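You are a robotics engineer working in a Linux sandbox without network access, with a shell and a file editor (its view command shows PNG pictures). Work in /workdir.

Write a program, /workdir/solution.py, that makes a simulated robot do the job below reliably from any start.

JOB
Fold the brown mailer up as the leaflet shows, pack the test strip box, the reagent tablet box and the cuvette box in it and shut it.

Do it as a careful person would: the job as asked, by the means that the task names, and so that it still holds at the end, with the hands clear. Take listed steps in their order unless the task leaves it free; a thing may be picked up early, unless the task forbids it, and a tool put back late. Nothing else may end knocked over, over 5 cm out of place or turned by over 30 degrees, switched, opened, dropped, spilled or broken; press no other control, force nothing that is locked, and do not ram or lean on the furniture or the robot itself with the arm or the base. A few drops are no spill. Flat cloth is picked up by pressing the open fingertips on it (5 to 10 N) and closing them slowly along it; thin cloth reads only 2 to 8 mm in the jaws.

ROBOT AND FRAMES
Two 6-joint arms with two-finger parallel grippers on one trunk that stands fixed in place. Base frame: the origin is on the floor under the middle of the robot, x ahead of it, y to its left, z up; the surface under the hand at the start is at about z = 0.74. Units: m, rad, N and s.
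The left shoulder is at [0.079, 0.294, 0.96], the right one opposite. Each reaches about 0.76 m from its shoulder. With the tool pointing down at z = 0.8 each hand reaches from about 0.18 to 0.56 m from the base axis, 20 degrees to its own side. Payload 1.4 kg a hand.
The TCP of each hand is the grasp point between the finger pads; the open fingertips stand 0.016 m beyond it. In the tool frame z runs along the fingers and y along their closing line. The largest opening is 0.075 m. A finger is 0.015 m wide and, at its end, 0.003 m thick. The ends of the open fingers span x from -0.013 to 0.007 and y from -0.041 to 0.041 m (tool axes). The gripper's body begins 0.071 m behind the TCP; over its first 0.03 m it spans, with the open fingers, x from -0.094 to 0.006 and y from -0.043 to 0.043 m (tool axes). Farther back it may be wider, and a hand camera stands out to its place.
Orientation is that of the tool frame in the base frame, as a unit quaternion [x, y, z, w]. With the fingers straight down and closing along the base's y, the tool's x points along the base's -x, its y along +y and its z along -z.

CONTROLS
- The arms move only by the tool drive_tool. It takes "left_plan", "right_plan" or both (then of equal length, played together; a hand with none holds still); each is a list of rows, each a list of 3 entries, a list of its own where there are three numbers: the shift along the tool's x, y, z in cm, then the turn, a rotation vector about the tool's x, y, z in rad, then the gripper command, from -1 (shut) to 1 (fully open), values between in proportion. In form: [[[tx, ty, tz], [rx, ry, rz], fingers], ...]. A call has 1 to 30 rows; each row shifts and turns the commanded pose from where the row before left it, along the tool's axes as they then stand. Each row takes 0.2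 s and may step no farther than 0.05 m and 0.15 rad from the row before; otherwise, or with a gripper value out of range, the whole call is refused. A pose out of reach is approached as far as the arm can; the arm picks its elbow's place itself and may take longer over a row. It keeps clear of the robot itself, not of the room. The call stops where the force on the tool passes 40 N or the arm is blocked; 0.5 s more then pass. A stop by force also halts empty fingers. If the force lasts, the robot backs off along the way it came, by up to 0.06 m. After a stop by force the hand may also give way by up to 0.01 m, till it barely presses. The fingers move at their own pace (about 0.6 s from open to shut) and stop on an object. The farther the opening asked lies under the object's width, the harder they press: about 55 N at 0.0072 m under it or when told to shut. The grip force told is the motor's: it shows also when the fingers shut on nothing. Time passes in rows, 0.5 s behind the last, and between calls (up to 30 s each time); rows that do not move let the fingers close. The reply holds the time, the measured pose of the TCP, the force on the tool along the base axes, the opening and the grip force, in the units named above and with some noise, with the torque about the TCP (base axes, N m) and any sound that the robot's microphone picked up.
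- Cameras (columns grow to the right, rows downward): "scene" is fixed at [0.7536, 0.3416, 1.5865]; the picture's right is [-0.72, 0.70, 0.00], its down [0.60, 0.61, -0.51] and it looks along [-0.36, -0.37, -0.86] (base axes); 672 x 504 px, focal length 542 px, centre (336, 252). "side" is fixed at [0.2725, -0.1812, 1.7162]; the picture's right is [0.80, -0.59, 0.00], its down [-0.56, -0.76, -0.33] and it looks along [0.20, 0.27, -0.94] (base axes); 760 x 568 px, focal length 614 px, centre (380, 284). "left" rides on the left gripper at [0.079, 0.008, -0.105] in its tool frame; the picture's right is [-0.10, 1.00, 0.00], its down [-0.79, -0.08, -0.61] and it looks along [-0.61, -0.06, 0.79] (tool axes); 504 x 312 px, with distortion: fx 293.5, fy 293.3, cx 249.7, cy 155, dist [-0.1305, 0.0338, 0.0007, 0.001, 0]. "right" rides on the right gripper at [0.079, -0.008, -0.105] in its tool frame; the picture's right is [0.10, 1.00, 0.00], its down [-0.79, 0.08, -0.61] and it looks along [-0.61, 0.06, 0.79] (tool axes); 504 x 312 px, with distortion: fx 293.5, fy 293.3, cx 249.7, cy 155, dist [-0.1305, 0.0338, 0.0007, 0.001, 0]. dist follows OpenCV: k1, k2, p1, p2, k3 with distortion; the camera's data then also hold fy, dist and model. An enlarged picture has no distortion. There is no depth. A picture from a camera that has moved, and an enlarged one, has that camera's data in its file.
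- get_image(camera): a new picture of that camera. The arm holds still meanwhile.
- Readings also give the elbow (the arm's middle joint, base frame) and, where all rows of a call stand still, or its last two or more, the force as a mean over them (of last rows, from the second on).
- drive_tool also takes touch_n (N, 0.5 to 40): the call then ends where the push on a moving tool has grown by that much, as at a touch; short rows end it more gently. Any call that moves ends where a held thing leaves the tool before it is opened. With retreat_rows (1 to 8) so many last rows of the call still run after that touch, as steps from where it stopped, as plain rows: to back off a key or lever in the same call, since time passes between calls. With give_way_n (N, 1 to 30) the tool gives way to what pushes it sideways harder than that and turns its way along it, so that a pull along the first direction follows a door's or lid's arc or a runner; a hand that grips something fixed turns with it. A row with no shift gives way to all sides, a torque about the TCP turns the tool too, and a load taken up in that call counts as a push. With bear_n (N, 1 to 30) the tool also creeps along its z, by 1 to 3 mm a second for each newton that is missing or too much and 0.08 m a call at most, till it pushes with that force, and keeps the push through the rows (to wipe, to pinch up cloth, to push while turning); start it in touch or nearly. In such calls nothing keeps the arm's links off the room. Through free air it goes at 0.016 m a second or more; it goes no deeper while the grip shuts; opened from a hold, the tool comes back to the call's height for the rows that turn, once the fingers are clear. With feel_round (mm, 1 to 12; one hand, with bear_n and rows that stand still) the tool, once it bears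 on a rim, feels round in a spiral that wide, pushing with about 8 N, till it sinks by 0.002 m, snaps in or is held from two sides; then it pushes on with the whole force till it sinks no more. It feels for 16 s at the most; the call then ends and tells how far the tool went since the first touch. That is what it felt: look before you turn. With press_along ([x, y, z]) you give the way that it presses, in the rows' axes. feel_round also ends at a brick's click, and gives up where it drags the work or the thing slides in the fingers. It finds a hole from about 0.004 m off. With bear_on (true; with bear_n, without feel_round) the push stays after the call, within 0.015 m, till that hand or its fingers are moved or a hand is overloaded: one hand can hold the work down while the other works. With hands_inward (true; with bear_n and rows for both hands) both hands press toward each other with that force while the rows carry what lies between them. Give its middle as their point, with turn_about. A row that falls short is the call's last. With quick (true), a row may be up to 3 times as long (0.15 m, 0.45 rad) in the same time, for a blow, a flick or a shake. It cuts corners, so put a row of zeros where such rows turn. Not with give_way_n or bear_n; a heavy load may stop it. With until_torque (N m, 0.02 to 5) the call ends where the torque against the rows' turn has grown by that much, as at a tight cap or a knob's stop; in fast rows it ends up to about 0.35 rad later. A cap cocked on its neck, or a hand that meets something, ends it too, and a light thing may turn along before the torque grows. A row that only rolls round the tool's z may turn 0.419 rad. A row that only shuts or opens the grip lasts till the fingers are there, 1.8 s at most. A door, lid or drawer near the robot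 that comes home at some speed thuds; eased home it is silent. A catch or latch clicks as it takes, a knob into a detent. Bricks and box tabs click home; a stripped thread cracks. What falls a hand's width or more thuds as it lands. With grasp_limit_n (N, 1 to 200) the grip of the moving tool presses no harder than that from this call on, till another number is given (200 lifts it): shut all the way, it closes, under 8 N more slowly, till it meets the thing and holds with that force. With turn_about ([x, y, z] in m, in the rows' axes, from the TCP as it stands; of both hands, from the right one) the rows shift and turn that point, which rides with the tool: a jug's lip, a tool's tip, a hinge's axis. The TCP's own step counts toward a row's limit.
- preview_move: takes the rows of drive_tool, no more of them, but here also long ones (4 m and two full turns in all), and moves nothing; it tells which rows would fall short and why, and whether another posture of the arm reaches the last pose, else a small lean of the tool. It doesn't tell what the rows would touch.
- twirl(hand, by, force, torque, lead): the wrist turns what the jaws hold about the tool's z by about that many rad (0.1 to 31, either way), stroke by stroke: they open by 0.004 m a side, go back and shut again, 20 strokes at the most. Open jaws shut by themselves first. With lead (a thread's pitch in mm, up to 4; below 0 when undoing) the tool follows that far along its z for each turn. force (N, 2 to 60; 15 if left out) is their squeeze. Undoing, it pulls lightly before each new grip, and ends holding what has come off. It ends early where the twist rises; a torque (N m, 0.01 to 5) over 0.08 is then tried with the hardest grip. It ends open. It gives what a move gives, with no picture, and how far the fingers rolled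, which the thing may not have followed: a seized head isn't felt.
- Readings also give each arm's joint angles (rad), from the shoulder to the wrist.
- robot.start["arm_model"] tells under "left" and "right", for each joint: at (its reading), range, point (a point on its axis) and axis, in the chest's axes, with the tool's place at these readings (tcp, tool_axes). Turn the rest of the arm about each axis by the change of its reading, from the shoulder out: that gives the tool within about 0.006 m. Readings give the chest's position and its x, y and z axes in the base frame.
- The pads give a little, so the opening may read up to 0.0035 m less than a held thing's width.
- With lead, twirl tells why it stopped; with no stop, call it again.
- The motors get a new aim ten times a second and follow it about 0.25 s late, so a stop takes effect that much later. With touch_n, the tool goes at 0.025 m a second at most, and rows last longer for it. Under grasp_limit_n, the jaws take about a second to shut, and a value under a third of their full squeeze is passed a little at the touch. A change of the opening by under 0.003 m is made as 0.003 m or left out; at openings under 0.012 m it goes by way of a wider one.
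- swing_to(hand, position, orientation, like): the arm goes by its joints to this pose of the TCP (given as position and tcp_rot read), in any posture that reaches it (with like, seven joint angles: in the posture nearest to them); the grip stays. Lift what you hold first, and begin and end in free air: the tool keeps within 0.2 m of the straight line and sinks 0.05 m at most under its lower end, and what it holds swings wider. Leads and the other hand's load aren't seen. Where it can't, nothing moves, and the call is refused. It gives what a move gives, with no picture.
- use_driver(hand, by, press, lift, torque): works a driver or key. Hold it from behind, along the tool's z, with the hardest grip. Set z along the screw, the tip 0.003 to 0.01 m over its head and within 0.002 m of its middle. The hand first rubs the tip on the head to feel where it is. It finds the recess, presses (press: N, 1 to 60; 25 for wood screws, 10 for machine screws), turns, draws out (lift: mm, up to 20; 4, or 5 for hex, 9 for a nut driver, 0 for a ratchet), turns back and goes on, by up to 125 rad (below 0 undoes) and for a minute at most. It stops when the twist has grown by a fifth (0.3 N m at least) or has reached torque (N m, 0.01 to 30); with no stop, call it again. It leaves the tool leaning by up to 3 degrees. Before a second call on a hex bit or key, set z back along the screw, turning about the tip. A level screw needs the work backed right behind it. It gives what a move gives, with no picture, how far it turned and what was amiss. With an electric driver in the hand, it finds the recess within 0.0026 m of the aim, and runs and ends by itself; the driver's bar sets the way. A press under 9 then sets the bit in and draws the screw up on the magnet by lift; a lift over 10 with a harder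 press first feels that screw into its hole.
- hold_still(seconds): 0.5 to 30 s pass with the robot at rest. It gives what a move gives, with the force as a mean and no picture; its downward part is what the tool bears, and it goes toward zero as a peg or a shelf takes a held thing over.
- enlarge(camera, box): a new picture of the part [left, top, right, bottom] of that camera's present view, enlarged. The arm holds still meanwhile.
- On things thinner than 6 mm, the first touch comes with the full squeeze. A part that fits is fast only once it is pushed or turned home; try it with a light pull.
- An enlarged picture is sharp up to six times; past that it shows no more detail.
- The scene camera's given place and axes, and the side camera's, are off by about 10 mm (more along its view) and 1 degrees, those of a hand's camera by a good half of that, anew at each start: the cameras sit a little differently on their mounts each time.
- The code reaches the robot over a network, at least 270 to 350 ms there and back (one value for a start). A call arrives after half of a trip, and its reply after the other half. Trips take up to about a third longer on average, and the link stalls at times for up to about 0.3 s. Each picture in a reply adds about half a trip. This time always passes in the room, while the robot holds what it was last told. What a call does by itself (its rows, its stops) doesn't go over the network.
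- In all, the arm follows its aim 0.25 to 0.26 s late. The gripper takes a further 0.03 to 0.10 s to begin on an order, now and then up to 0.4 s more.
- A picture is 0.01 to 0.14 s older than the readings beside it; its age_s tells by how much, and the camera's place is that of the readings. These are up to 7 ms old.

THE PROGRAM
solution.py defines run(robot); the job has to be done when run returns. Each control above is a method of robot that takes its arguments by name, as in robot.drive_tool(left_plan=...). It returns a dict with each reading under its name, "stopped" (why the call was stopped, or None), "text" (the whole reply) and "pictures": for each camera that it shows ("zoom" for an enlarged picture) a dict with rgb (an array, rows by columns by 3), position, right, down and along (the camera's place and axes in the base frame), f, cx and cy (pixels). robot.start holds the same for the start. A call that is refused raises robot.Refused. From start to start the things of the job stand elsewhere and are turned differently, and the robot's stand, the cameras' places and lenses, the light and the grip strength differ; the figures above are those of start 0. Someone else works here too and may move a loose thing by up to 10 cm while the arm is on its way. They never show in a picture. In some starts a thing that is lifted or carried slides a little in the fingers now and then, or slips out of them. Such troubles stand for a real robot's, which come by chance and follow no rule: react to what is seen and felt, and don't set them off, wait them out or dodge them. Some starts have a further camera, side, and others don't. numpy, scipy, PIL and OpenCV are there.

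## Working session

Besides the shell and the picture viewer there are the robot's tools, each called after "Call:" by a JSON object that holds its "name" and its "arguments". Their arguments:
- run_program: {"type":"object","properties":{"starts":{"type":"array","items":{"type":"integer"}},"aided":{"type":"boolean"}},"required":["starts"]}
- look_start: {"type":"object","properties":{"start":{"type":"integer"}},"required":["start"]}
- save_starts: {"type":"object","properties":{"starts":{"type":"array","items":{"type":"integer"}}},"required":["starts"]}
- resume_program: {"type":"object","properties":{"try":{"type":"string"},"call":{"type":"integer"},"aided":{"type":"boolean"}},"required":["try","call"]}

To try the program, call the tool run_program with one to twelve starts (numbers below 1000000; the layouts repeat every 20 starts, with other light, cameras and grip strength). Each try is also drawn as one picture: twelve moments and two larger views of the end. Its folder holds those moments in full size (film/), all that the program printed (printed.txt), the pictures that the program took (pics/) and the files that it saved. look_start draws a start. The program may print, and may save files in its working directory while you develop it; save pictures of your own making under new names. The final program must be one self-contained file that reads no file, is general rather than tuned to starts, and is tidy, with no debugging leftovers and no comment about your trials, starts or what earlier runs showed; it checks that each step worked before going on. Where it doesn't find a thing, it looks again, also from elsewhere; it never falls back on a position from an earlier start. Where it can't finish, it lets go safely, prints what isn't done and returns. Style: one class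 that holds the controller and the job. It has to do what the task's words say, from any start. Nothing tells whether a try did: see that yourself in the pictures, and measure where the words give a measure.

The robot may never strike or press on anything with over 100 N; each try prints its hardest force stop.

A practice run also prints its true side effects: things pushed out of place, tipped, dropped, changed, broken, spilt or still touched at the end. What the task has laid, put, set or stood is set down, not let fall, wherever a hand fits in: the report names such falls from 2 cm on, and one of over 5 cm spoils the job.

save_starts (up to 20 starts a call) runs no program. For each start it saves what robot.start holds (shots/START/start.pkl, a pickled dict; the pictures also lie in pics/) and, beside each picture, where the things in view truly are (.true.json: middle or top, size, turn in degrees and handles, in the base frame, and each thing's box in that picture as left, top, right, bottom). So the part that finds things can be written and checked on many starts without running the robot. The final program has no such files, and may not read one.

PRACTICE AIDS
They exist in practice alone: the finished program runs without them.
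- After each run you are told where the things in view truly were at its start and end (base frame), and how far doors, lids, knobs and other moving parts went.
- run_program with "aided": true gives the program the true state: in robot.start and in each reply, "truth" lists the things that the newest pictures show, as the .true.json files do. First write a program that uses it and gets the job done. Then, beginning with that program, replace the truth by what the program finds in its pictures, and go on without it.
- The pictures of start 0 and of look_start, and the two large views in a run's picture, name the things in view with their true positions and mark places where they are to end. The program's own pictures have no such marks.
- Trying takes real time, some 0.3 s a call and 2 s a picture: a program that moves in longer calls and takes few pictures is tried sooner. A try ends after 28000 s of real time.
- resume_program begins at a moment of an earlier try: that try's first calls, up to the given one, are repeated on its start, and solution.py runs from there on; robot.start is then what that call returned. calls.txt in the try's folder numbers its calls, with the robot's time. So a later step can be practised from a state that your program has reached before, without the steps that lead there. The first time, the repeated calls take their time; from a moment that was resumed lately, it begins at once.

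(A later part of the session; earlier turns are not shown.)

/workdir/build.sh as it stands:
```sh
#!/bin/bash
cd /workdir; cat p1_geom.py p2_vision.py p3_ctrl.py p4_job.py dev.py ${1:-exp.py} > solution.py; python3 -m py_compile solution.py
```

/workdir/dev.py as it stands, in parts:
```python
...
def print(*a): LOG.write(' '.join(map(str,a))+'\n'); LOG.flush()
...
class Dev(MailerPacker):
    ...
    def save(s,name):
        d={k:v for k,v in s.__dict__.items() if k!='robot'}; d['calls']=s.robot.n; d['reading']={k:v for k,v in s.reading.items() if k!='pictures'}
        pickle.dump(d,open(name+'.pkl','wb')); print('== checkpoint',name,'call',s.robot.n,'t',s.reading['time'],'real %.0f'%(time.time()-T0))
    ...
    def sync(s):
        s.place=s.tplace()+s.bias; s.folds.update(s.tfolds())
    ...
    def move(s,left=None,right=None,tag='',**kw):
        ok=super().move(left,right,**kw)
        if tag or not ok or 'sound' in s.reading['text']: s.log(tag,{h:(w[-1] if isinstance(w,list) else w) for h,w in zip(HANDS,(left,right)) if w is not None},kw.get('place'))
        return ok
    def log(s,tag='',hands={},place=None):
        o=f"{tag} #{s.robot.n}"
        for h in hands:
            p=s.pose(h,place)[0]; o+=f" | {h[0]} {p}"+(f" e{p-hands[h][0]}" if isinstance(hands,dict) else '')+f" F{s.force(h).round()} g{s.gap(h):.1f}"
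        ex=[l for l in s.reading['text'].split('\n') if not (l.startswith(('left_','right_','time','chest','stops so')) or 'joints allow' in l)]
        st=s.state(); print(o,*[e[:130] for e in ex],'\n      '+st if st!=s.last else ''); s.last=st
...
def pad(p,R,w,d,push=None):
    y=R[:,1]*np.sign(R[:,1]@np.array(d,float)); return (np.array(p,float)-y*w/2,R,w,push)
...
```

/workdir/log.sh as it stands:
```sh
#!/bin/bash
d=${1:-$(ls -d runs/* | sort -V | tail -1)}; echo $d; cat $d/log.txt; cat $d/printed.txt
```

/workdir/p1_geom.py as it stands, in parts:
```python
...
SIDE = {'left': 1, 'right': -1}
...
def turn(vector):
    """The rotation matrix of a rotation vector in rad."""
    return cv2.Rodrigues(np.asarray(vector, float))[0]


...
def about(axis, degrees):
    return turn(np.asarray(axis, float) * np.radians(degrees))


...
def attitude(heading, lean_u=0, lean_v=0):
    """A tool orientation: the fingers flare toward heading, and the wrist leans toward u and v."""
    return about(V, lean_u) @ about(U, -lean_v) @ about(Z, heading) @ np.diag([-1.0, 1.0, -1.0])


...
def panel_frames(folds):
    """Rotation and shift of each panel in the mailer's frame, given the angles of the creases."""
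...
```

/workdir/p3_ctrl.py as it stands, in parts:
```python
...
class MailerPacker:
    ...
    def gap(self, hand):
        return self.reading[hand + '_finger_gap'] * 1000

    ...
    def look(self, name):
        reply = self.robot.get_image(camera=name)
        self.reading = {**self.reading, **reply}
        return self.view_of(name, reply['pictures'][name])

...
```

```bash
cd /workdir
cat >> dev.py <<'E'
def arc(a,r,v,off=1.5):
    return np.array([-54,v,.3])+about(V,a)@[-r,0,-off]
E
cat > exp.py <<'E'
def run(robot):
    c=Dev(robot,'026_start16/f135.pkl')
    v=-40
    RR=attitude(90,-10,-10)
    for top,T in ((135,25),(135,0),(135,0),(135,0)):
        a=66
        c.move(None,[pad(arc(b,48,v),RR,6,U)[:2]+(0,) for b in np.linspace(a,top,5)],tag='top%d'%top,step=15)
        if T: c.robot.hold_still(seconds=T); c.look('right'); c.log('held')
        c.move(None,[pad(arc(b,48,v),RR,6,U)[:2]+(0,) for b in np.linspace(top,50,5)],tag='rest',step=15)
E
./build.sh
```

```text
(no output)
```

Call:
{"name": "resume_program", "arguments": {"try": "026_start16", "call": 75, "aided": true}}

```text
start 16: the program ran to its end; ended at 167 s after 10 calls; force stops 0; side effects: kit box is still touched; picture: runs/027_start16/film.png
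truly, at the start (base frame, m): brown mailer middle [0.356, 0.009, 0.741], turned -85.0 degrees; test strip box middle [0.516, 0.378, 0.748], turned 173.0 degrees; brown mailer inside top [0.36, 0.01, 0.743], turned -85.0 degrees; reagent tablet box middle [0.301, 0.296, 0.749], turned -110.0 degrees; cuvette box middle [0.278, -0.244, 0.748], turned -64.0 degrees; brown mailer right outer wall middle [0.367, -0.119, 0.741], turned to -0.0 degrees (shut 90.0, open 0.0); brown mailer right front ear middle [0.284, -0.117, 0.741], turned to -0.0 degrees (shut 90.0, open 0.0); brown mailer right wall top middle [0.371, -0.153, 0.741], turned to 0.0 degrees (shut 90.0, open 0.0); brown mailer left inner wall middle [0.338, 0.204, 0.741], turned to 0.0 degrees (shut 90.0, open 0.0); brown mailer right inner wall middle [0.374, -0.186, 0.741], turned to 0.0 degrees (shut 90.0, open 0.0); brown mailer front wall middle [0.272, 0.002, 0.741], turned to 0.0 degrees (shut 90.0, open 0.0); brown mailer right back ear middle [0.449, -0.102, 0.741], turned to 0.0 degrees (shut 90.0, open 0.0); brown mailer left wall top middle [0.341, 0.171, 0.741], turned to 0.0 degrees (shut 90.0, open 0.0); brown mailer back wall middle [0.44, 0.017, 0.741], turned to -0.0 degrees (shut 90.0, open 0.0); brown mailer left outer wall middle [0.344, 0.138, 0.741], turned to -0.0 degrees (shut 90.0, open 0.0); brown mailer left back ear middle [0.428, 0.135, 0.741], turned to 0.0 degrees (shut 90.0, open 0.0)
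truly, at the end (base frame, m): brown mailer middle [0.365, 0.011, 0.741], turned -83.0 degrees; test strip box middle [0.516, 0.378, 0.748], turned 173.0 degrees; brown mailer inside top [0.369, 0.012, 0.743], turned -83.0 degrees; reagent tablet box middle [0.301, 0.296, 0.749], turned -110.0 degrees; cuvette box middle [0.278, -0.244, 0.748], turned -64.0 degrees; brown mailer front wall middle [0.305, 0.004, 0.771], turned to 76.9 degrees (shut 90.0, open 0.0); brown mailer back wall middle [0.449, 0.021, 0.741], turned to 0.0 degrees (shut 90.0, open 0.0); brown mailer left back ear middle [0.434, 0.139, 0.742], turned to 0.1 degrees (shut 90.0, open 0.0); brown mailer right front ear middle [0.319, -0.114, 0.77], turned to 0.0 degrees (shut 90.0, open 0.0); brown mailer left outer wall middle [0.35, 0.139, 0.742], turned to 0.1 degrees (shut 90.0, open 0.0); brown mailer left wall top middle [0.346, 0.173, 0.742], turned to -0.0 degrees (shut 90.0, open 0.0); brown mailer left front ear middle [0.291, 0.122, 0.77], turned to -0.0 degrees (shut 90.0, open 0.0); brown mailer right outer wall middle [0.381, -0.117, 0.742], turned to 0.1 degrees (shut 90.0, open 0.0); brown mailer lid middle [0.532, 0.031, 0.742], turned to 0.0 degrees (shut 90.0, open 0.0); brown mailer left lid wing middle [0.519, 0.14, 0.742], turned to 0.1 degrees (shut 90.0, open 0.0); brown mailer left inner wall middle [0.342, 0.206, 0.742], turned to -0.0 degrees (shut 90.0, open 0.0)
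truly, parts that move: brown mailer right outer wall turns from 90 (shut) to 0 (open) degrees: -0 at the start, -0 to 0.1 on the way, 0.1 at the end; brown mailer right front ear turns from 90 (shut) to 0 (open) degrees: -0 at the start, -0 to -0 on the way, 0 at the end; brown mailer right wall top turns from 90 (shut) to 0 (open) degrees: 0 at the start, -0.1 to 0 on the way, -0.1 at the end; brown mailer left inner wall turns from 90 (shut) to 0 (open) degrees: 0 at the start, 0 to 0 on the way, -0 at the end; brown mailer right inner wall turns from 90 (shut) to 0 (open) degrees: 0 at the start, -0.1 to 0 on the way, -0.1 at the end; brown mailer front wall turns from 90 (shut) to 0 (open) degrees: 0 at the start, 0 to 130 on the way, 76.9 at the end; brown mailer right back ear turns from 90 (shut) to 0 (open) degrees: 0 at the start, 0 to 0 on the way, 0 at the end; brown mailer left wall top turns from 90 (shut) to 0 (open) degrees: 0 at the start, 0 to 0 on the way, -0 at the end
```

```bash
cd /workdir; ./log.sh
```

```text
runs/027_start16
top135 #76 | r [-29.9 -41.7  33.7] e[-5.8 -1.7 -1.1] F[-7. -2.  4.] g0.0 
      M[0. 0.] 0deg front=128.8
held #78 taken 
      M[0. 0.] 0deg front=129.3
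rest #79 | r [-86.6 -40.4  34.4] e[ 2.3 -0.4 -1.2] F[ 1.  1. -0.] g0.0 
      M[0. 0.] 0deg front=76.6
top135 #80 | r [-28.4 -40.8  34.6] e[-4.3 -0.8 -0.2] F[-5. -2.  2.] g0.0 
      M[0. 0.] 0deg front=129.9
rest #81 | r [-86.9 -39.9  35.3] e[ 2.1  0.1 -0.2] F[ 1.  2. -0.] g0.0 
      M[0. 0.] 0deg front=76.8
top135 #82 | r [-28.2 -40.4  34.7] e[-4.1 -0.4 -0.1] F[-4. -1.  2.] g0.0 
      M[0. 0.] 0deg front=130.0
rest #83 | r [-86.5 -39.6  34.6] e[ 2.5  0.4 -0.9] F[1. 1. 0.] g0.0 
      M[0. 0.] 0deg front=76.9
top135 #84 | r [-28.7 -40.5  34.9] e[-4.6 -0.5  0.2] F[-4. -1.  1.] g0.0 
      M[0. 0.] 0deg front=129.7
rest #85 | r [-86.8 -39.9  35.3] e[ 2.2  0.1 -0.3] F[ 2.  1. -1.] g0.0 
      M[0. 0.] 0deg front=76.9
```

```bash
cd /workdir; cat > exp.py <<'E'
def run(robot):
    c=Dev(robot,'026_start16/f135.pkl')
    v=-40
    RR=attitude(90,-10,-10)
    for top,T in ((136,[2]),(136,[3]),(136,[6]),(136,[12]),(136,[30]),(136,[30,30])):
        a=66
        c.move(None,[pad(arc(b,48,v),RR,6,U)[:2]+(0,) for b in np.linspace(a,top,5)],tag='top%d'%top,step=15)
        for t in T: c.robot.hold_still(seconds=t)
        c.move(None,[pad(arc(b,48,v),RR,6,U)[:2]+(0,) for b in np.linspace(top,50,5)],tag='rest %s'%T,step=15)
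E
./build.sh
```

```text
(no output)
```

Call:
{"name": "resume_program", "arguments": {"try": "026_start16", "call": 75, "aided": true}}

```text
start 16: the program ran to its end; ended at 271 s after 19 calls; force stops 0; side effects: kit box is still touched; picture: runs/028_start16/film.png
truly, at the start (base frame, m): brown mailer middle [0.356, 0.009, 0.741], turned -85.0 degrees; test strip box middle [0.516, 0.378, 0.748], turned 173.0 degrees; brown mailer inside top [0.36, 0.01, 0.743], turned -85.0 degrees; reagent tablet box middle [0.301, 0.296, 0.749], turned -110.0 degrees; cuvette box middle [0.278, -0.244, 0.748], turned -64.0 degrees; brown mailer right outer wall middle [0.367, -0.119, 0.741], turned to -0.0 degrees (shut 90.0, open 0.0); brown mailer right front ear middle [0.284, -0.117, 0.741], turned to -0.0 degrees (shut 90.0, open 0.0); brown mailer right wall top middle [0.371, -0.153, 0.741], turned to 0.0 degrees (shut 90.0, open 0.0); brown mailer left inner wall middle [0.338, 0.204, 0.741], turned to 0.0 degrees (shut 90.0, open 0.0); brown mailer right inner wall middle [0.374, -0.186, 0.741], turned to 0.0 degrees (shut 90.0, open 0.0); brown mailer front wall middle [0.272, 0.002, 0.741], turned to 0.0 degrees (shut 90.0, open 0.0); brown mailer right back ear middle [0.449, -0.102, 0.741], turned to 0.0 degrees (shut 90.0, open 0.0); brown mailer left wall top middle [0.341, 0.171, 0.741], turned to 0.0 degrees (shut 90.0, open 0.0); brown mailer back wall middle [0.44, 0.017, 0.741], turned to -0.0 degrees (shut 90.0, open 0.0); brown mailer left outer wall middle [0.344, 0.138, 0.741], turned to -0.0 degrees (shut 90.0, open 0.0); brown mailer left back ear middle [0.428, 0.135, 0.741], turned to 0.0 degrees (shut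 90.0, open 0.0)
truly, at the end (base frame, m): brown mailer middle [0.366, 0.011, 0.741], turned -83.0 degrees; test strip box middle [0.516, 0.378, 0.748], turned 173.0 degrees; brown mailer inside top [0.37, 0.011, 0.743], turned -83.0 degrees; reagent tablet box middle [0.301, 0.296, 0.749], turned -110.0 degrees; cuvette box middle [0.278, -0.244, 0.748], turned -64.0 degrees; brown mailer front wall middle [0.306, 0.003, 0.771], turned to 77.9 degrees (shut 90.0, open 0.0); brown mailer back wall middle [0.45, 0.021, 0.741], turned to 0.0 degrees (shut 90.0, open 0.0); brown mailer left back ear middle [0.433, 0.139, 0.742], turned to 0.1 degrees (shut 90.0, open 0.0); brown mailer right front ear middle [0.321, -0.114, 0.77], turned to 0.0 degrees (shut 90.0, open 0.0); brown mailer left outer wall middle [0.35, 0.139, 0.742], turned to 0.1 degrees (shut 90.0, open 0.0); brown mailer left wall top middle [0.346, 0.172, 0.742], turned to -0.1 degrees (shut 90.0, open 0.0); brown mailer left front ear middle [0.291, 0.121, 0.77], turned to 0.0 degrees (shut 90.0, open 0.0); brown mailer right outer wall middle [0.382, -0.117, 0.742], turned to 0.1 degrees (shut 90.0, open 0.0); brown mailer lid middle [0.532, 0.031, 0.742], turned to -0.0 degrees (shut 90.0, open 0.0); brown mailer left lid wing middle [0.519, 0.14, 0.742], turned to 0.1 degrees (shut 90.0, open 0.0); brown mailer left inner wall middle [0.341, 0.205, 0.742], turned to -0.0 degrees (shut 90.0, open 0.0)
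truly, parts that move: brown mailer right outer wall turns from 90 (shut) to 0 (open) degrees: -0 at the start, -0 to 0.1 on the way, 0.1 at the end; brown mailer right front ear turns from 90 (shut) to 0 (open) degrees: -0 at the start, -0 to -0 on the way, 0 at the end; brown mailer right wall top turns from 90 (shut) to 0 (open) degrees: 0 at the start, -0.1 to 0 on the way, -0.1 at the end; brown mailer left inner wall turns from 90 (shut) to 0 (open) degrees: 0 at the start, 0 to 0 on the way, -0 at the end; brown mailer right inner wall turns from 90 (shut) to 0 (open) degrees: 0 at the start, 0 to 0 on the way, 0 at the end; brown mailer front wall turns from 90 (shut) to 0 (open) degrees: 0 at the start, 0 to 131.2 on the way, 77.9 at the end; brown mailer right back ear turns from 90 (shut) to 0 (open) degrees: 0 at the start, 0 to 0 on the way, 0 at the end; brown mailer left wall top turns from 90 (shut) to 0 (open) degrees: 0 at the start, -0.1 to 0 on the way, -0.1 at the end
```

```bash
cd /workdir; ./log.sh | grep -v '^top' | cut -c1-40
```

```text
runs/028_start16
      M[0. 0.] 0deg front=127.9
rest [2] #78 | r [-86.7 -40.3  35.1] e[ 
      M[0. 0.] 0deg front=73.4
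      M[0. 0.] 0deg front=130.0
rest [3] #81 | r [-86.9 -39.6  35.2] e[ 
      M[0. 0.] 0deg front=76.6
      M[0. 0.] 0deg front=130.9
rest [6] #84 | r [-85.8 -40.   35.6] e[3
      M[0. 0.] 0deg front=77.6
      M[0. 0.] 0deg front=130.5
rest [12] #87 | r [-86.3 -40.   36.2] e[
      M[0. 0.] 0deg front=77.6
      M[0. 0.] 0deg front=130.8
rest [30] #90 | r [-85.3 -39.8  35.7] e[
      M[0. 0.] 0deg front=77.9
      M[0. 0.] 0deg front=130.0
rest [30, 30] #94 | r [-86.  -39.9  36.1
      M[ 1. -0.] 0deg front=77.9
```

```bash
cd /workdir
cat > p4_job.py <<'E'

    # ---- The folds

    def drag(self, goal, press=10):
        """Slides the mailer to goal under both hands' fingertips."""
        start, ways = self.place.copy(), {}
        count = int(max(np.linalg.norm((goal - start)[:2]) / 10, abs(goal[2] - start[2]) / 4)) + 1
        for hand, k in SIDE.items():
            def at(place, z):
                return about(Z, place[2]) @ [0, k * 84, z] + [place[0], place[1], 0]
            tool = about(Z, (start[2] + goal[2]) / 2) @ attitude(0, 0, k * 15)
            pull = at(goal, 0) - at(start, 0)
            push = press * (0.3 * pull / (np.linalg.norm(pull) + 1) - Z)
            ways[hand] = ([(at(start, z), tool, 0) for z in (50, 8, 3)] + [(at(start, 2), tool, 0, -press * Z)]
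                          + [(at(start + (goal - start) * f, 2), tool, 0, push) for f in np.linspace(0, 1, count + 1)]
                          + [(at(goal, 2), tool, 0, -press * Z), (at(goal, 4), tool, 0), (at(goal, 40), tool, 0)])
        return self.move(**ways, place=np.zeros(3))

    def lever_stations(self, panel, edge, outward, heading, width, angles, press, grip=0, share=0.0):
        """Stations of a hand that has one finger on a panel's edge and the other at its crease."""
        stations = []
        for angle in angles:
            rot, shift = panel_frames({**self.folds, panel: angle})[panel]
            tool = rot @ turn(np.cross(Z, outward) * 3 / width) @ attitude(heading)
            across = tool[:, 1] * np.sign(tool[:, 1] @ rot @ outward)
            force = -press * Z
            stations.append((rot @ [*edge, 0] + shift - 1.2 * Z - across * width / 2, tool, grip,
                             np.r_[force, np.cross(across * width * (share - 0.5), force)]))
        return stations
E
cat > exp.py <<'E'
def run(robot):
    c=Dev(robot,'019_start16/cal.pkl')
    for goal in ([340,-30,-20],[345,0,0],[345,0,0]):
        c.drag(np.array(goal,float)); c.look('left'); c.log('drag'); c.sync(); print(goal,c.place)
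    c.save('dragged')
    h='left'; edge=np.array([112.5,103]); kw=dict(panel='back',outward=U,heading=-90)
    s=c.lever_stations(edge=edge+[2,0],width=63,angles=[0],press=0,grip=63,**kw)[0]
    c.move([(s[0]+[0,0,40],)+s[1:],(s[0]+[0,0,6],)+s[1:]],([0,-150,100],attitude(0),0),tag='above')
    c.look(h)
    c.move([(s[0]+[0,0,1.5],)+s[1:]]+c.lever_stations(edge=edge+[2,0],width=63,angles=[0],press=32,grip=63,share=.2,**kw),step=5,tag='press')
    c.move(c.lever_stations(edge=edge,width=57,angles=[0]*4,press=32,share=.1,**kw),grasp_limit_n=18,tag='squeeze'); print(c.reading[h+'_grasp_force'])
    for a in (5,10,15,20,28,36):
        c.move(c.lever_stations(edge=edge,width=56,angles=[a],press=32 if a<20 else 24,**kw),spin=5,tag=str(a)); print(c.reading[h+'_grasp_force'])
        if c.gap(h)<45: return
    c.robot.hold_still(seconds=4); c.look(h)
    c.move(c.lever_stations(edge=edge,width=56,angles=[20],press=15,**kw),spin=5)
    s=c.lever_stations(edge=edge+[2,0],width=62,angles=[20],press=0,grip=62,**kw)[0]
    c.move([s]*2+[(s[0]-40*s[1][:,2],)+s[1:]],grasp_limit_n=200,tag='off')
    c.save('back1')
E
./build.sh
```

```text
(no output)
```

Call:
{"name": "resume_program", "arguments": {"try": "019_start16", "call": 18, "aided": true}}

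```text
start 16: the program ran to its end; ended at 49 s after 14 calls; force stops 0; side effects: kit box left back ear is still touched; kit box left side is still touched; picture: runs/029_start16/film.png
truly, at the start (base frame, m): brown mailer middle [0.356, 0.009, 0.741], turned -85.0 degrees; test strip box middle [0.516, 0.378, 0.748], turned 173.0 degrees; brown mailer inside top [0.36, 0.01, 0.743], turned -85.0 degrees; reagent tablet box middle [0.301, 0.296, 0.749], turned -110.0 degrees; cuvette box middle [0.278, -0.244, 0.748], turned -64.0 degrees; brown mailer right outer wall middle [0.367, -0.119, 0.741], turned to -0.0 degrees (shut 90.0, open 0.0); brown mailer right front ear middle [0.284, -0.117, 0.741], turned to -0.0 degrees (shut 90.0, open 0.0); brown mailer right wall top middle [0.371, -0.153, 0.741], turned to 0.0 degrees (shut 90.0, open 0.0); brown mailer left inner wall middle [0.338, 0.204, 0.741], turned to 0.0 degrees (shut 90.0, open 0.0); brown mailer right inner wall middle [0.374, -0.186, 0.741], turned to 0.0 degrees (shut 90.0, open 0.0); brown mailer front wall middle [0.272, 0.002, 0.741], turned to 0.0 degrees (shut 90.0, open 0.0); brown mailer right back ear middle [0.449, -0.102, 0.741], turned to 0.0 degrees (shut 90.0, open 0.0); brown mailer left wall top middle [0.341, 0.171, 0.741], turned to 0.0 degrees (shut 90.0, open 0.0); brown mailer back wall middle [0.44, 0.017, 0.741], turned to -0.0 degrees (shut 90.0, open 0.0); brown mailer left outer wall middle [0.344, 0.138, 0.741], turned to -0.0 degrees (shut 90.0, open 0.0); brown mailer left back ear middle [0.428, 0.135, 0.741], turned to 0.0 degrees (shut 90.0, open 0.0)
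truly, at the end (base frame, m): brown mailer middle [0.353, -0.007, 0.743], turned -96.0 degrees; test strip box middle [0.516, 0.378, 0.748], turned 173.0 degrees; brown mailer inside top [0.357, -0.007, 0.744], turned -96.0 degrees; reagent tablet box middle [0.301, 0.296, 0.749], turned -110.0 degrees; cuvette box middle [0.25, -0.258, 0.748], turned -47.0 degrees; brown mailer left back ear middle [0.447, 0.103, 0.742], turned to 1.3 degrees (shut 90.0, open 0.0); brown mailer left outer wall middle [0.366, 0.121, 0.743], turned to 0.1 degrees (shut 90.0, open 0.0); brown mailer left wall top middle [0.369, 0.155, 0.743], turned to 0.0 degrees (shut 90.0, open 0.0); brown mailer left lid wing middle [0.531, 0.085, 0.742], turned to 0.0 degrees (shut 90.0, open 0.0); brown mailer back wall middle [0.437, -0.015, 0.742], turned to 1.3 degrees (shut 90.0, open 0.0); brown mailer right wall top middle [0.337, -0.169, 0.743], turned to 0.0 degrees (shut 90.0, open 0.0); brown mailer right outer wall middle [0.34, -0.135, 0.743], turned to -0.0 degrees (shut 90.0, open 0.0); brown mailer left inner wall middle [0.372, 0.188, 0.743], turned to 0.0 degrees (shut 90.0, open 0.0); brown mailer right inner wall middle [0.334, -0.202, 0.743], turned to 0.0 degrees (shut 90.0, open 0.0); brown mailer right front ear middle [0.259, -0.117, 0.745], turned to 0.0 degrees (shut 90.0, open 0.0); brown mailer lid middle [0.52, -0.023, 0.742], turned to 0.1 degrees (shut 90.0, open 0.0)
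truly, parts that move: brown mailer right outer wall turns from 90 (shut) to 0 (open) degrees: -0 at the start, -0.1 to 0.2 on the way, -0 at the end; brown mailer right front ear turns from 90 (shut) to 0 (open) degrees: -0 at the start, -0 to -0 on the way, 0 at the end; brown mailer right wall top turns from 90 (shut) to 0 (open) degrees: 0 at the start, 0 to 0.1 on the way, 0 at the end; brown mailer left inner wall turns from 90 (shut) to 0 (open) degrees: 0 at the start, 0 to 0 on the way, 0 at the end; brown mailer right inner wall turns from 90 (shut) to 0 (open) degrees: 0 at the start, 0 to 0 on the way, 0 at the end; brown mailer front wall turns from 90 (shut) to 0 (open) degrees: 0 at the start, 0 to 0 on the way, 0 at the end; brown mailer right back ear turns from 90 (shut) to 0 (open) degrees: 0 at the start, 0 to 0 on the way, 0 at the end; brown mailer left wall top turns from 90 (shut) to 0 (open) degrees: 0 at the start, 0 to 0 on the way, 0 at the end
```

```bash
cd /workdir; ./log.sh
```

```text
runs/029_start16
drag #20 taken 
      M[ -8. -27.] -15deg 
[340, -30, -20] [341.5 -18.6  -9.9]
drag #22 taken 
      M[ 0. 11.] 4deg 
[345, 0, 0] [343.5  -7.6  -5.9]
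drag #24 taken 
      M[-0.  1.] 1deg 
[345, 0, 0] [343.5  -6.6  -4.9]
== checkpoint dragged call 24 t 34.4 real 25
above #25 | l [ 83.2 103.    8.1] e[0.2 0.  1.8] F[0. 0. 2.] g62.7 | r [   0.2 -150.3   99.1] e[ 0.2 -0.3 -0.9] F[ 0.  1. -1.] g0.0 
      M[0. 0.] 0deg 
press #27 | l [ 82.3 102.1  -4. ] e[-0.7 -0.9 -4.3] F[ 3. -1. 26.] g62.4 
squeeze #28 | l [ 83.  102.3  -4. ] e[-1.1 -0.7 -4.3] F[ 3. -3. 26.] g56.4 
14.6
5 #29 | l [ 82.2 101.6  -1.8] e[-2.2 -1.4 -4.8] F[ 1.  0. 26.] g56.1 
      M[0. 0.] 0deg back=4.7
14.0
10 #30 | l [ 80.3 102.3   0.4] e[-3.8 -0.7 -5.2] F[ 1.  0. 25.] g56.1 
      M[0. 0.] 0deg back=9.9
14.3
15 #31 | l [ 79.1 102.3   2.1] e[-4.4 -0.7 -6.1] F[ 2. -0. 25.] g55.8 
      M[0. 0.] 0deg back=14.6 lbe=0.8
15.7
20 #32 | l [ 75.7 103.7   4.4] e[-7.   0.7 -6.3] F[ 2. -1. 15.] g38.1 
      M[1. 0.] -1deg tilt1 z2 back=1.3 lbe=1.3
0.1
```

```bash
cd /workdir; cat > exp.py <<'E'
def run(robot):
    c=Dev(robot,'029_start16/dragged.pkl')
    h='left'; edge=np.array([112.5,103]); kw=dict(panel='back',outward=U,heading=-90)
    for N,top in ((45,10),(35,10),(26,36)):
        c.sync(); c.folds={}
        s=c.lever_stations(edge=edge+[2,0],width=63,angles=[0],press=0,grip=63,**kw)[0]
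        c.move([(s[0]+[0,0,20],)+s[1:]]*2+[(s[0]+[0,0,6],)+s[1:]],([0,-150,100],attitude(0),0),grasp_limit_n=200)
        c.move([(s[0]+[0,0,1.5],)+s[1:]]+c.lever_stations(edge=edge+[2,0],width=63,angles=[0],press=32,grip=63,share=.2,**kw),step=5,tag='press')
        c.move(c.lever_stations(edge=edge,width=57,angles=[0]*6,press=32,share=.1,**kw),grasp_limit_n=N,tag='squeeze %d'%N); print(c.reading[h+'_grasp_force'])
        for a in (5,10,15,20,28,36):
            if a>top or c.gap(h)<45: break
            c.move(c.lever_stations(edge=edge,width=56,angles=[a],press=32,**kw),spin=5,tag=str(a)); print(c.reading[h+'_grasp_force'],np.array(c.reading[h+'_wrist_torque'])*1000)
        if top<20 or c.gap(h)<45: c.move(c.lever_stations(edge=edge,width=56,angles=[0],press=0,**kw)+[(s[0]+[0,0,3],)+s[1:]]*3,spin=5)
    if c.gap(h)<45: return
    c.robot.hold_still(seconds=4); c.look(h)
    c.move(c.lever_stations(edge=edge,width=56,angles=[20],press=15,**kw),spin=5)
    s=c.lever_stations(edge=edge+[2,0],width=62,angles=[20],press=0,grip=62,**kw)[0]
    c.move([s]*2+[(s[0]-40*s[1][:,2],)+s[1:]],grasp_limit_n=200,tag='off')
    c.save('back1')
E
./build.sh
```

```text
(no output)
```

Call:
{"name": "resume_program", "arguments": {"try": "029_start16", "call": 24, "aided": true}}

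```text
start 16: the program ran to its end; ended at 75 s after 23 calls; force stops 0; side effects: none; picture: runs/030_start16/film.png
truly, at the start (base frame, m): brown mailer middle [0.356, 0.009, 0.741], turned -85.0 degrees; test strip box middle [0.516, 0.378, 0.748], turned 173.0 degrees; brown mailer inside top [0.36, 0.01, 0.743], turned -85.0 degrees; reagent tablet box middle [0.301, 0.296, 0.749], turned -110.0 degrees; cuvette box middle [0.278, -0.244, 0.748], turned -64.0 degrees; brown mailer right outer wall middle [0.367, -0.119, 0.741], turned to -0.0 degrees (shut 90.0, open 0.0); brown mailer right front ear middle [0.284, -0.117, 0.741], turned to -0.0 degrees (shut 90.0, open 0.0); brown mailer right wall top middle [0.371, -0.153, 0.741], turned to 0.0 degrees (shut 90.0, open 0.0); brown mailer left inner wall middle [0.338, 0.204, 0.741], turned to 0.0 degrees (shut 90.0, open 0.0); brown mailer right inner wall middle [0.374, -0.186, 0.741], turned to 0.0 degrees (shut 90.0, open 0.0); brown mailer front wall middle [0.272, 0.002, 0.741], turned to 0.0 degrees (shut 90.0, open 0.0); brown mailer right back ear middle [0.449, -0.102, 0.741], turned to 0.0 degrees (shut 90.0, open 0.0); brown mailer left wall top middle [0.341, 0.171, 0.741], turned to 0.0 degrees (shut 90.0, open 0.0); brown mailer back wall middle [0.44, 0.017, 0.741], turned to -0.0 degrees (shut 90.0, open 0.0); brown mailer left outer wall middle [0.344, 0.138, 0.741], turned to -0.0 degrees (shut 90.0, open 0.0); brown mailer left back ear middle [0.428, 0.135, 0.741], turned to 0.0 degrees (shut 90.0, open 0.0)
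truly, at the end (base frame, m): brown mailer middle [0.348, 0.001, 0.753], turned -97.0 degrees; test strip box middle [0.516, 0.378, 0.748], turned 173.0 degrees; brown mailer inside top [0.352, 0.001, 0.754], turned -97.0 degrees; reagent tablet box middle [0.301, 0.296, 0.749], turned -110.0 degrees; cuvette box middle [0.25, -0.258, 0.748], turned -47.0 degrees; brown mailer left back ear middle [0.444, 0.109, 0.743], turned to 1.2 degrees (shut 90.0, open 0.0); brown mailer left outer wall middle [0.364, 0.129, 0.753], turned to 0.0 degrees (shut 90.0, open 0.0); brown mailer left wall top middle [0.369, 0.163, 0.753], turned to 0.6 degrees (shut 90.0, open 0.0); brown mailer right wall top middle [0.327, -0.16, 0.753], turned to 0.1 degrees (shut 90.0, open 0.0); brown mailer right outer wall middle [0.331, -0.127, 0.753], turned to 0.4 degrees (shut 90.0, open 0.0); brown mailer right inner wall middle [0.323, -0.193, 0.754], turned to 0.1 degrees (shut 90.0, open 0.0); brown mailer left lid wing middle [0.527, 0.088, 0.745], turned to -0.0 degrees (shut 90.0, open 0.0); brown mailer back wall middle [0.43, -0.009, 0.742], turned to 13.5 degrees (shut 90.0, open 0.0); brown mailer left inner wall middle [0.373, 0.196, 0.754], turned to 0.1 degrees (shut 90.0, open 0.0); brown mailer right front ear middle [0.252, -0.106, 0.771], turned to 0.2 degrees (shut 90.0, open 0.0); brown mailer right back ear middle [0.414, -0.127, 0.742], turned to 0.0 degrees (shut 90.0, open 0.0)
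truly, parts that move: brown mailer right outer wall turns from 90 (shut) to 0 (open) degrees: -0 at the start, -0.1 to 0.7 on the way, 0.4 at the end; brown mailer right front ear turns from 90 (shut) to 0 (open) degrees: -0 at the start, -0 to 0.2 on the way, 0.2 at the end; brown mailer right wall top turns from 90 (shut) to 0 (open) degrees: 0 at the start, 0 to 0.1 on the way, 0.1 at the end; brown mailer left inner wall turns from 90 (shut) to 0 (open) degrees: 0 at the start, 0 to 0.1 on the way, 0.1 at the end; brown mailer right inner wall turns from 90 (shut) to 0 (open) degrees: 0 at the start, 0 to 0.1 on the way, 0.1 at the end; brown mailer front wall turns from 90 (shut) to 0 (open) degrees: 0 at the start, 0 to 0 on the way, 0 at the end; brown mailer right back ear turns from 90 (shut) to 0 (open) degrees: 0 at the start, 0 to 0 on the way, 0 at the end; brown mailer left wall top turns from 90 (shut) to 0 (open) degrees: 0 at the start, 0 to 0.6 on the way, 0.6 at the end
```

```bash
cd /workdir; ./log.sh
```

```text
runs/030_start16
press #26 | l [ 82.7 102.1  -3.9] e[-0.3 -0.9 -4.2] F[ 2. -1. 26.] g62.4 
      M[0. 0.] 0deg 
squeeze 45 #27 | l [ 92.5 100.7  -3.6] e[ 8.4 -2.3 -3.9] F[-2. -0. 26.] g5.7 
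      M[-10.  -2.] 0deg 
8.4
press #30 | l [ 81.4 101.5  -3.9] e[-1.6 -1.5 -4.2] F[-1. -1. 27.] g62.4 
      M[0. 0.] 0deg 
squeeze 35 #31 | l [ 84. 102.  -4.] e[-0.1 -1.  -4.3] F[-2. -1. 24.] g54.0 
      M[-1. -0.] -1deg lbe=1.0
30.7
5 #32 | l [ 83.2 100.5  -2.4] e[-1.2 -2.5 -5.3] F[ 3. -2. 25.] g54.0 
      M[-1. -0.] -1deg back=3.7
30.6 [270. 830.  50.]
10 #33 | l [ 81.6 100.   -0.2] e[-2.5 -3.  -5.8] F[ 1. -1. 23.] g54.0 
      M[-1. -0.] -1deg back=8.2
29.8 [230. 860.  80.]
press #36 | l [ 83.7 103.2  -3.9] e[ 0.7  0.2 -4.2] F[-3.  2. 25.] g59.7 
      M[-3.  2.] 0deg lbe=1.9
squeeze 26 #37 | l [ 84.8 103.   -4. ] e[ 0.8 -0.  -4.3] F[-3.  0. 26.] g54.3 
      M[-0.  1.] 0deg 
25.9
5 #38 | l [ 83.6 101.7  -2.7] e[-0.9 -1.3 -5.6] F[ 2. -1. 24.] g54.0 
      M[-0.  1.] 0deg back=3.5
25.5 [260. 820.  40.]
10 #39 | l [ 82.  101.7  -0.3] e[-2.  -1.3 -5.9] F[ 3.  0. 23.] g54.0 
      M[-0.  1.] 0deg back=8.6
24.7 [ 80. 920.  40.]
15 #40 | l [ 80.6 102.    1.9] e[-2.9 -1.  -6.3] F[ 3. -0. 22.] g54.0 
      M[-0.  1.] 0deg back=13.5 lbe=-1.1
24.3 [180. 850.  20.]
20 #41 | l [ 78.7 102.5   4. ] e[-4.  -0.5 -6.7] F[ 4.  0. 22.] g54.0 
      M[-0.  1.] 0deg back=18.3 lbe=-1.6
24.2 [160. 820.   0.]
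28 #42 | l [ 75.6 103.1   6.9] e[-5.4  0.1 -7.8] F[ 4. -1. 22.] g54.0 
      M[-0.  1.] 0deg back=25.9 lbe=-1.8
24.3 [100. 760. -60.]
36 #43 | l [ 72.8 103.5  10.6] e[-5.9  0.5 -7.6] F[ 6.  1. 20.] g54.3 
      M[-0.  1.] 0deg tilt1 z0 back=34.7 lbe=1.4
25.0 [250. 470. -30.]
off #47 | l [ 69.8 103.3  48.6] e[-0.2  0.3  0. ] F[ 4. -2. -2.] g62.4 
      M[-0.  1.] 0deg tilt7 z6 back=13.5 lbe=1.2
== checkpoint back1 call 47 t 74.7 real 90
```

```bash
cd /workdir; ls; wc -l *.py
```

```text
__pycache__
build.sh
cal1.py
cal2.py
cal3.py
cal4.py
cal5.py
cal6.py
dev.py
exp.py
geo.py
k.py
lib0.py
log.sh
montage.py
mos.py
mos2.py
p1_geom.py
p2_vision.py
p3_ctrl.py
p4_job.py
pics
rect.py
rect2.py
runs
shots
show.sh
solution.py
start0
t.py
top.py
v
vis.py
    20 cal1.py
    42 cal2.py
    26 cal3.py
    35 cal4.py
    15 cal5.py
    26 cal6.py
    71 dev.py
    19 exp.py
   111 geo.py
    14 k.py
   105 lib0.py
    16 montage.py
    17 mos.py
     8 mos2.py
   140 p1_geom.py
   181 p2_vision.py
   175 p3_ctrl.py
    29 p4_job.py
    20 rect.py
    21 rect2.py
   615 solution.py
    13 t.py
    22 top.py
    72 vis.py
  1813 total
```

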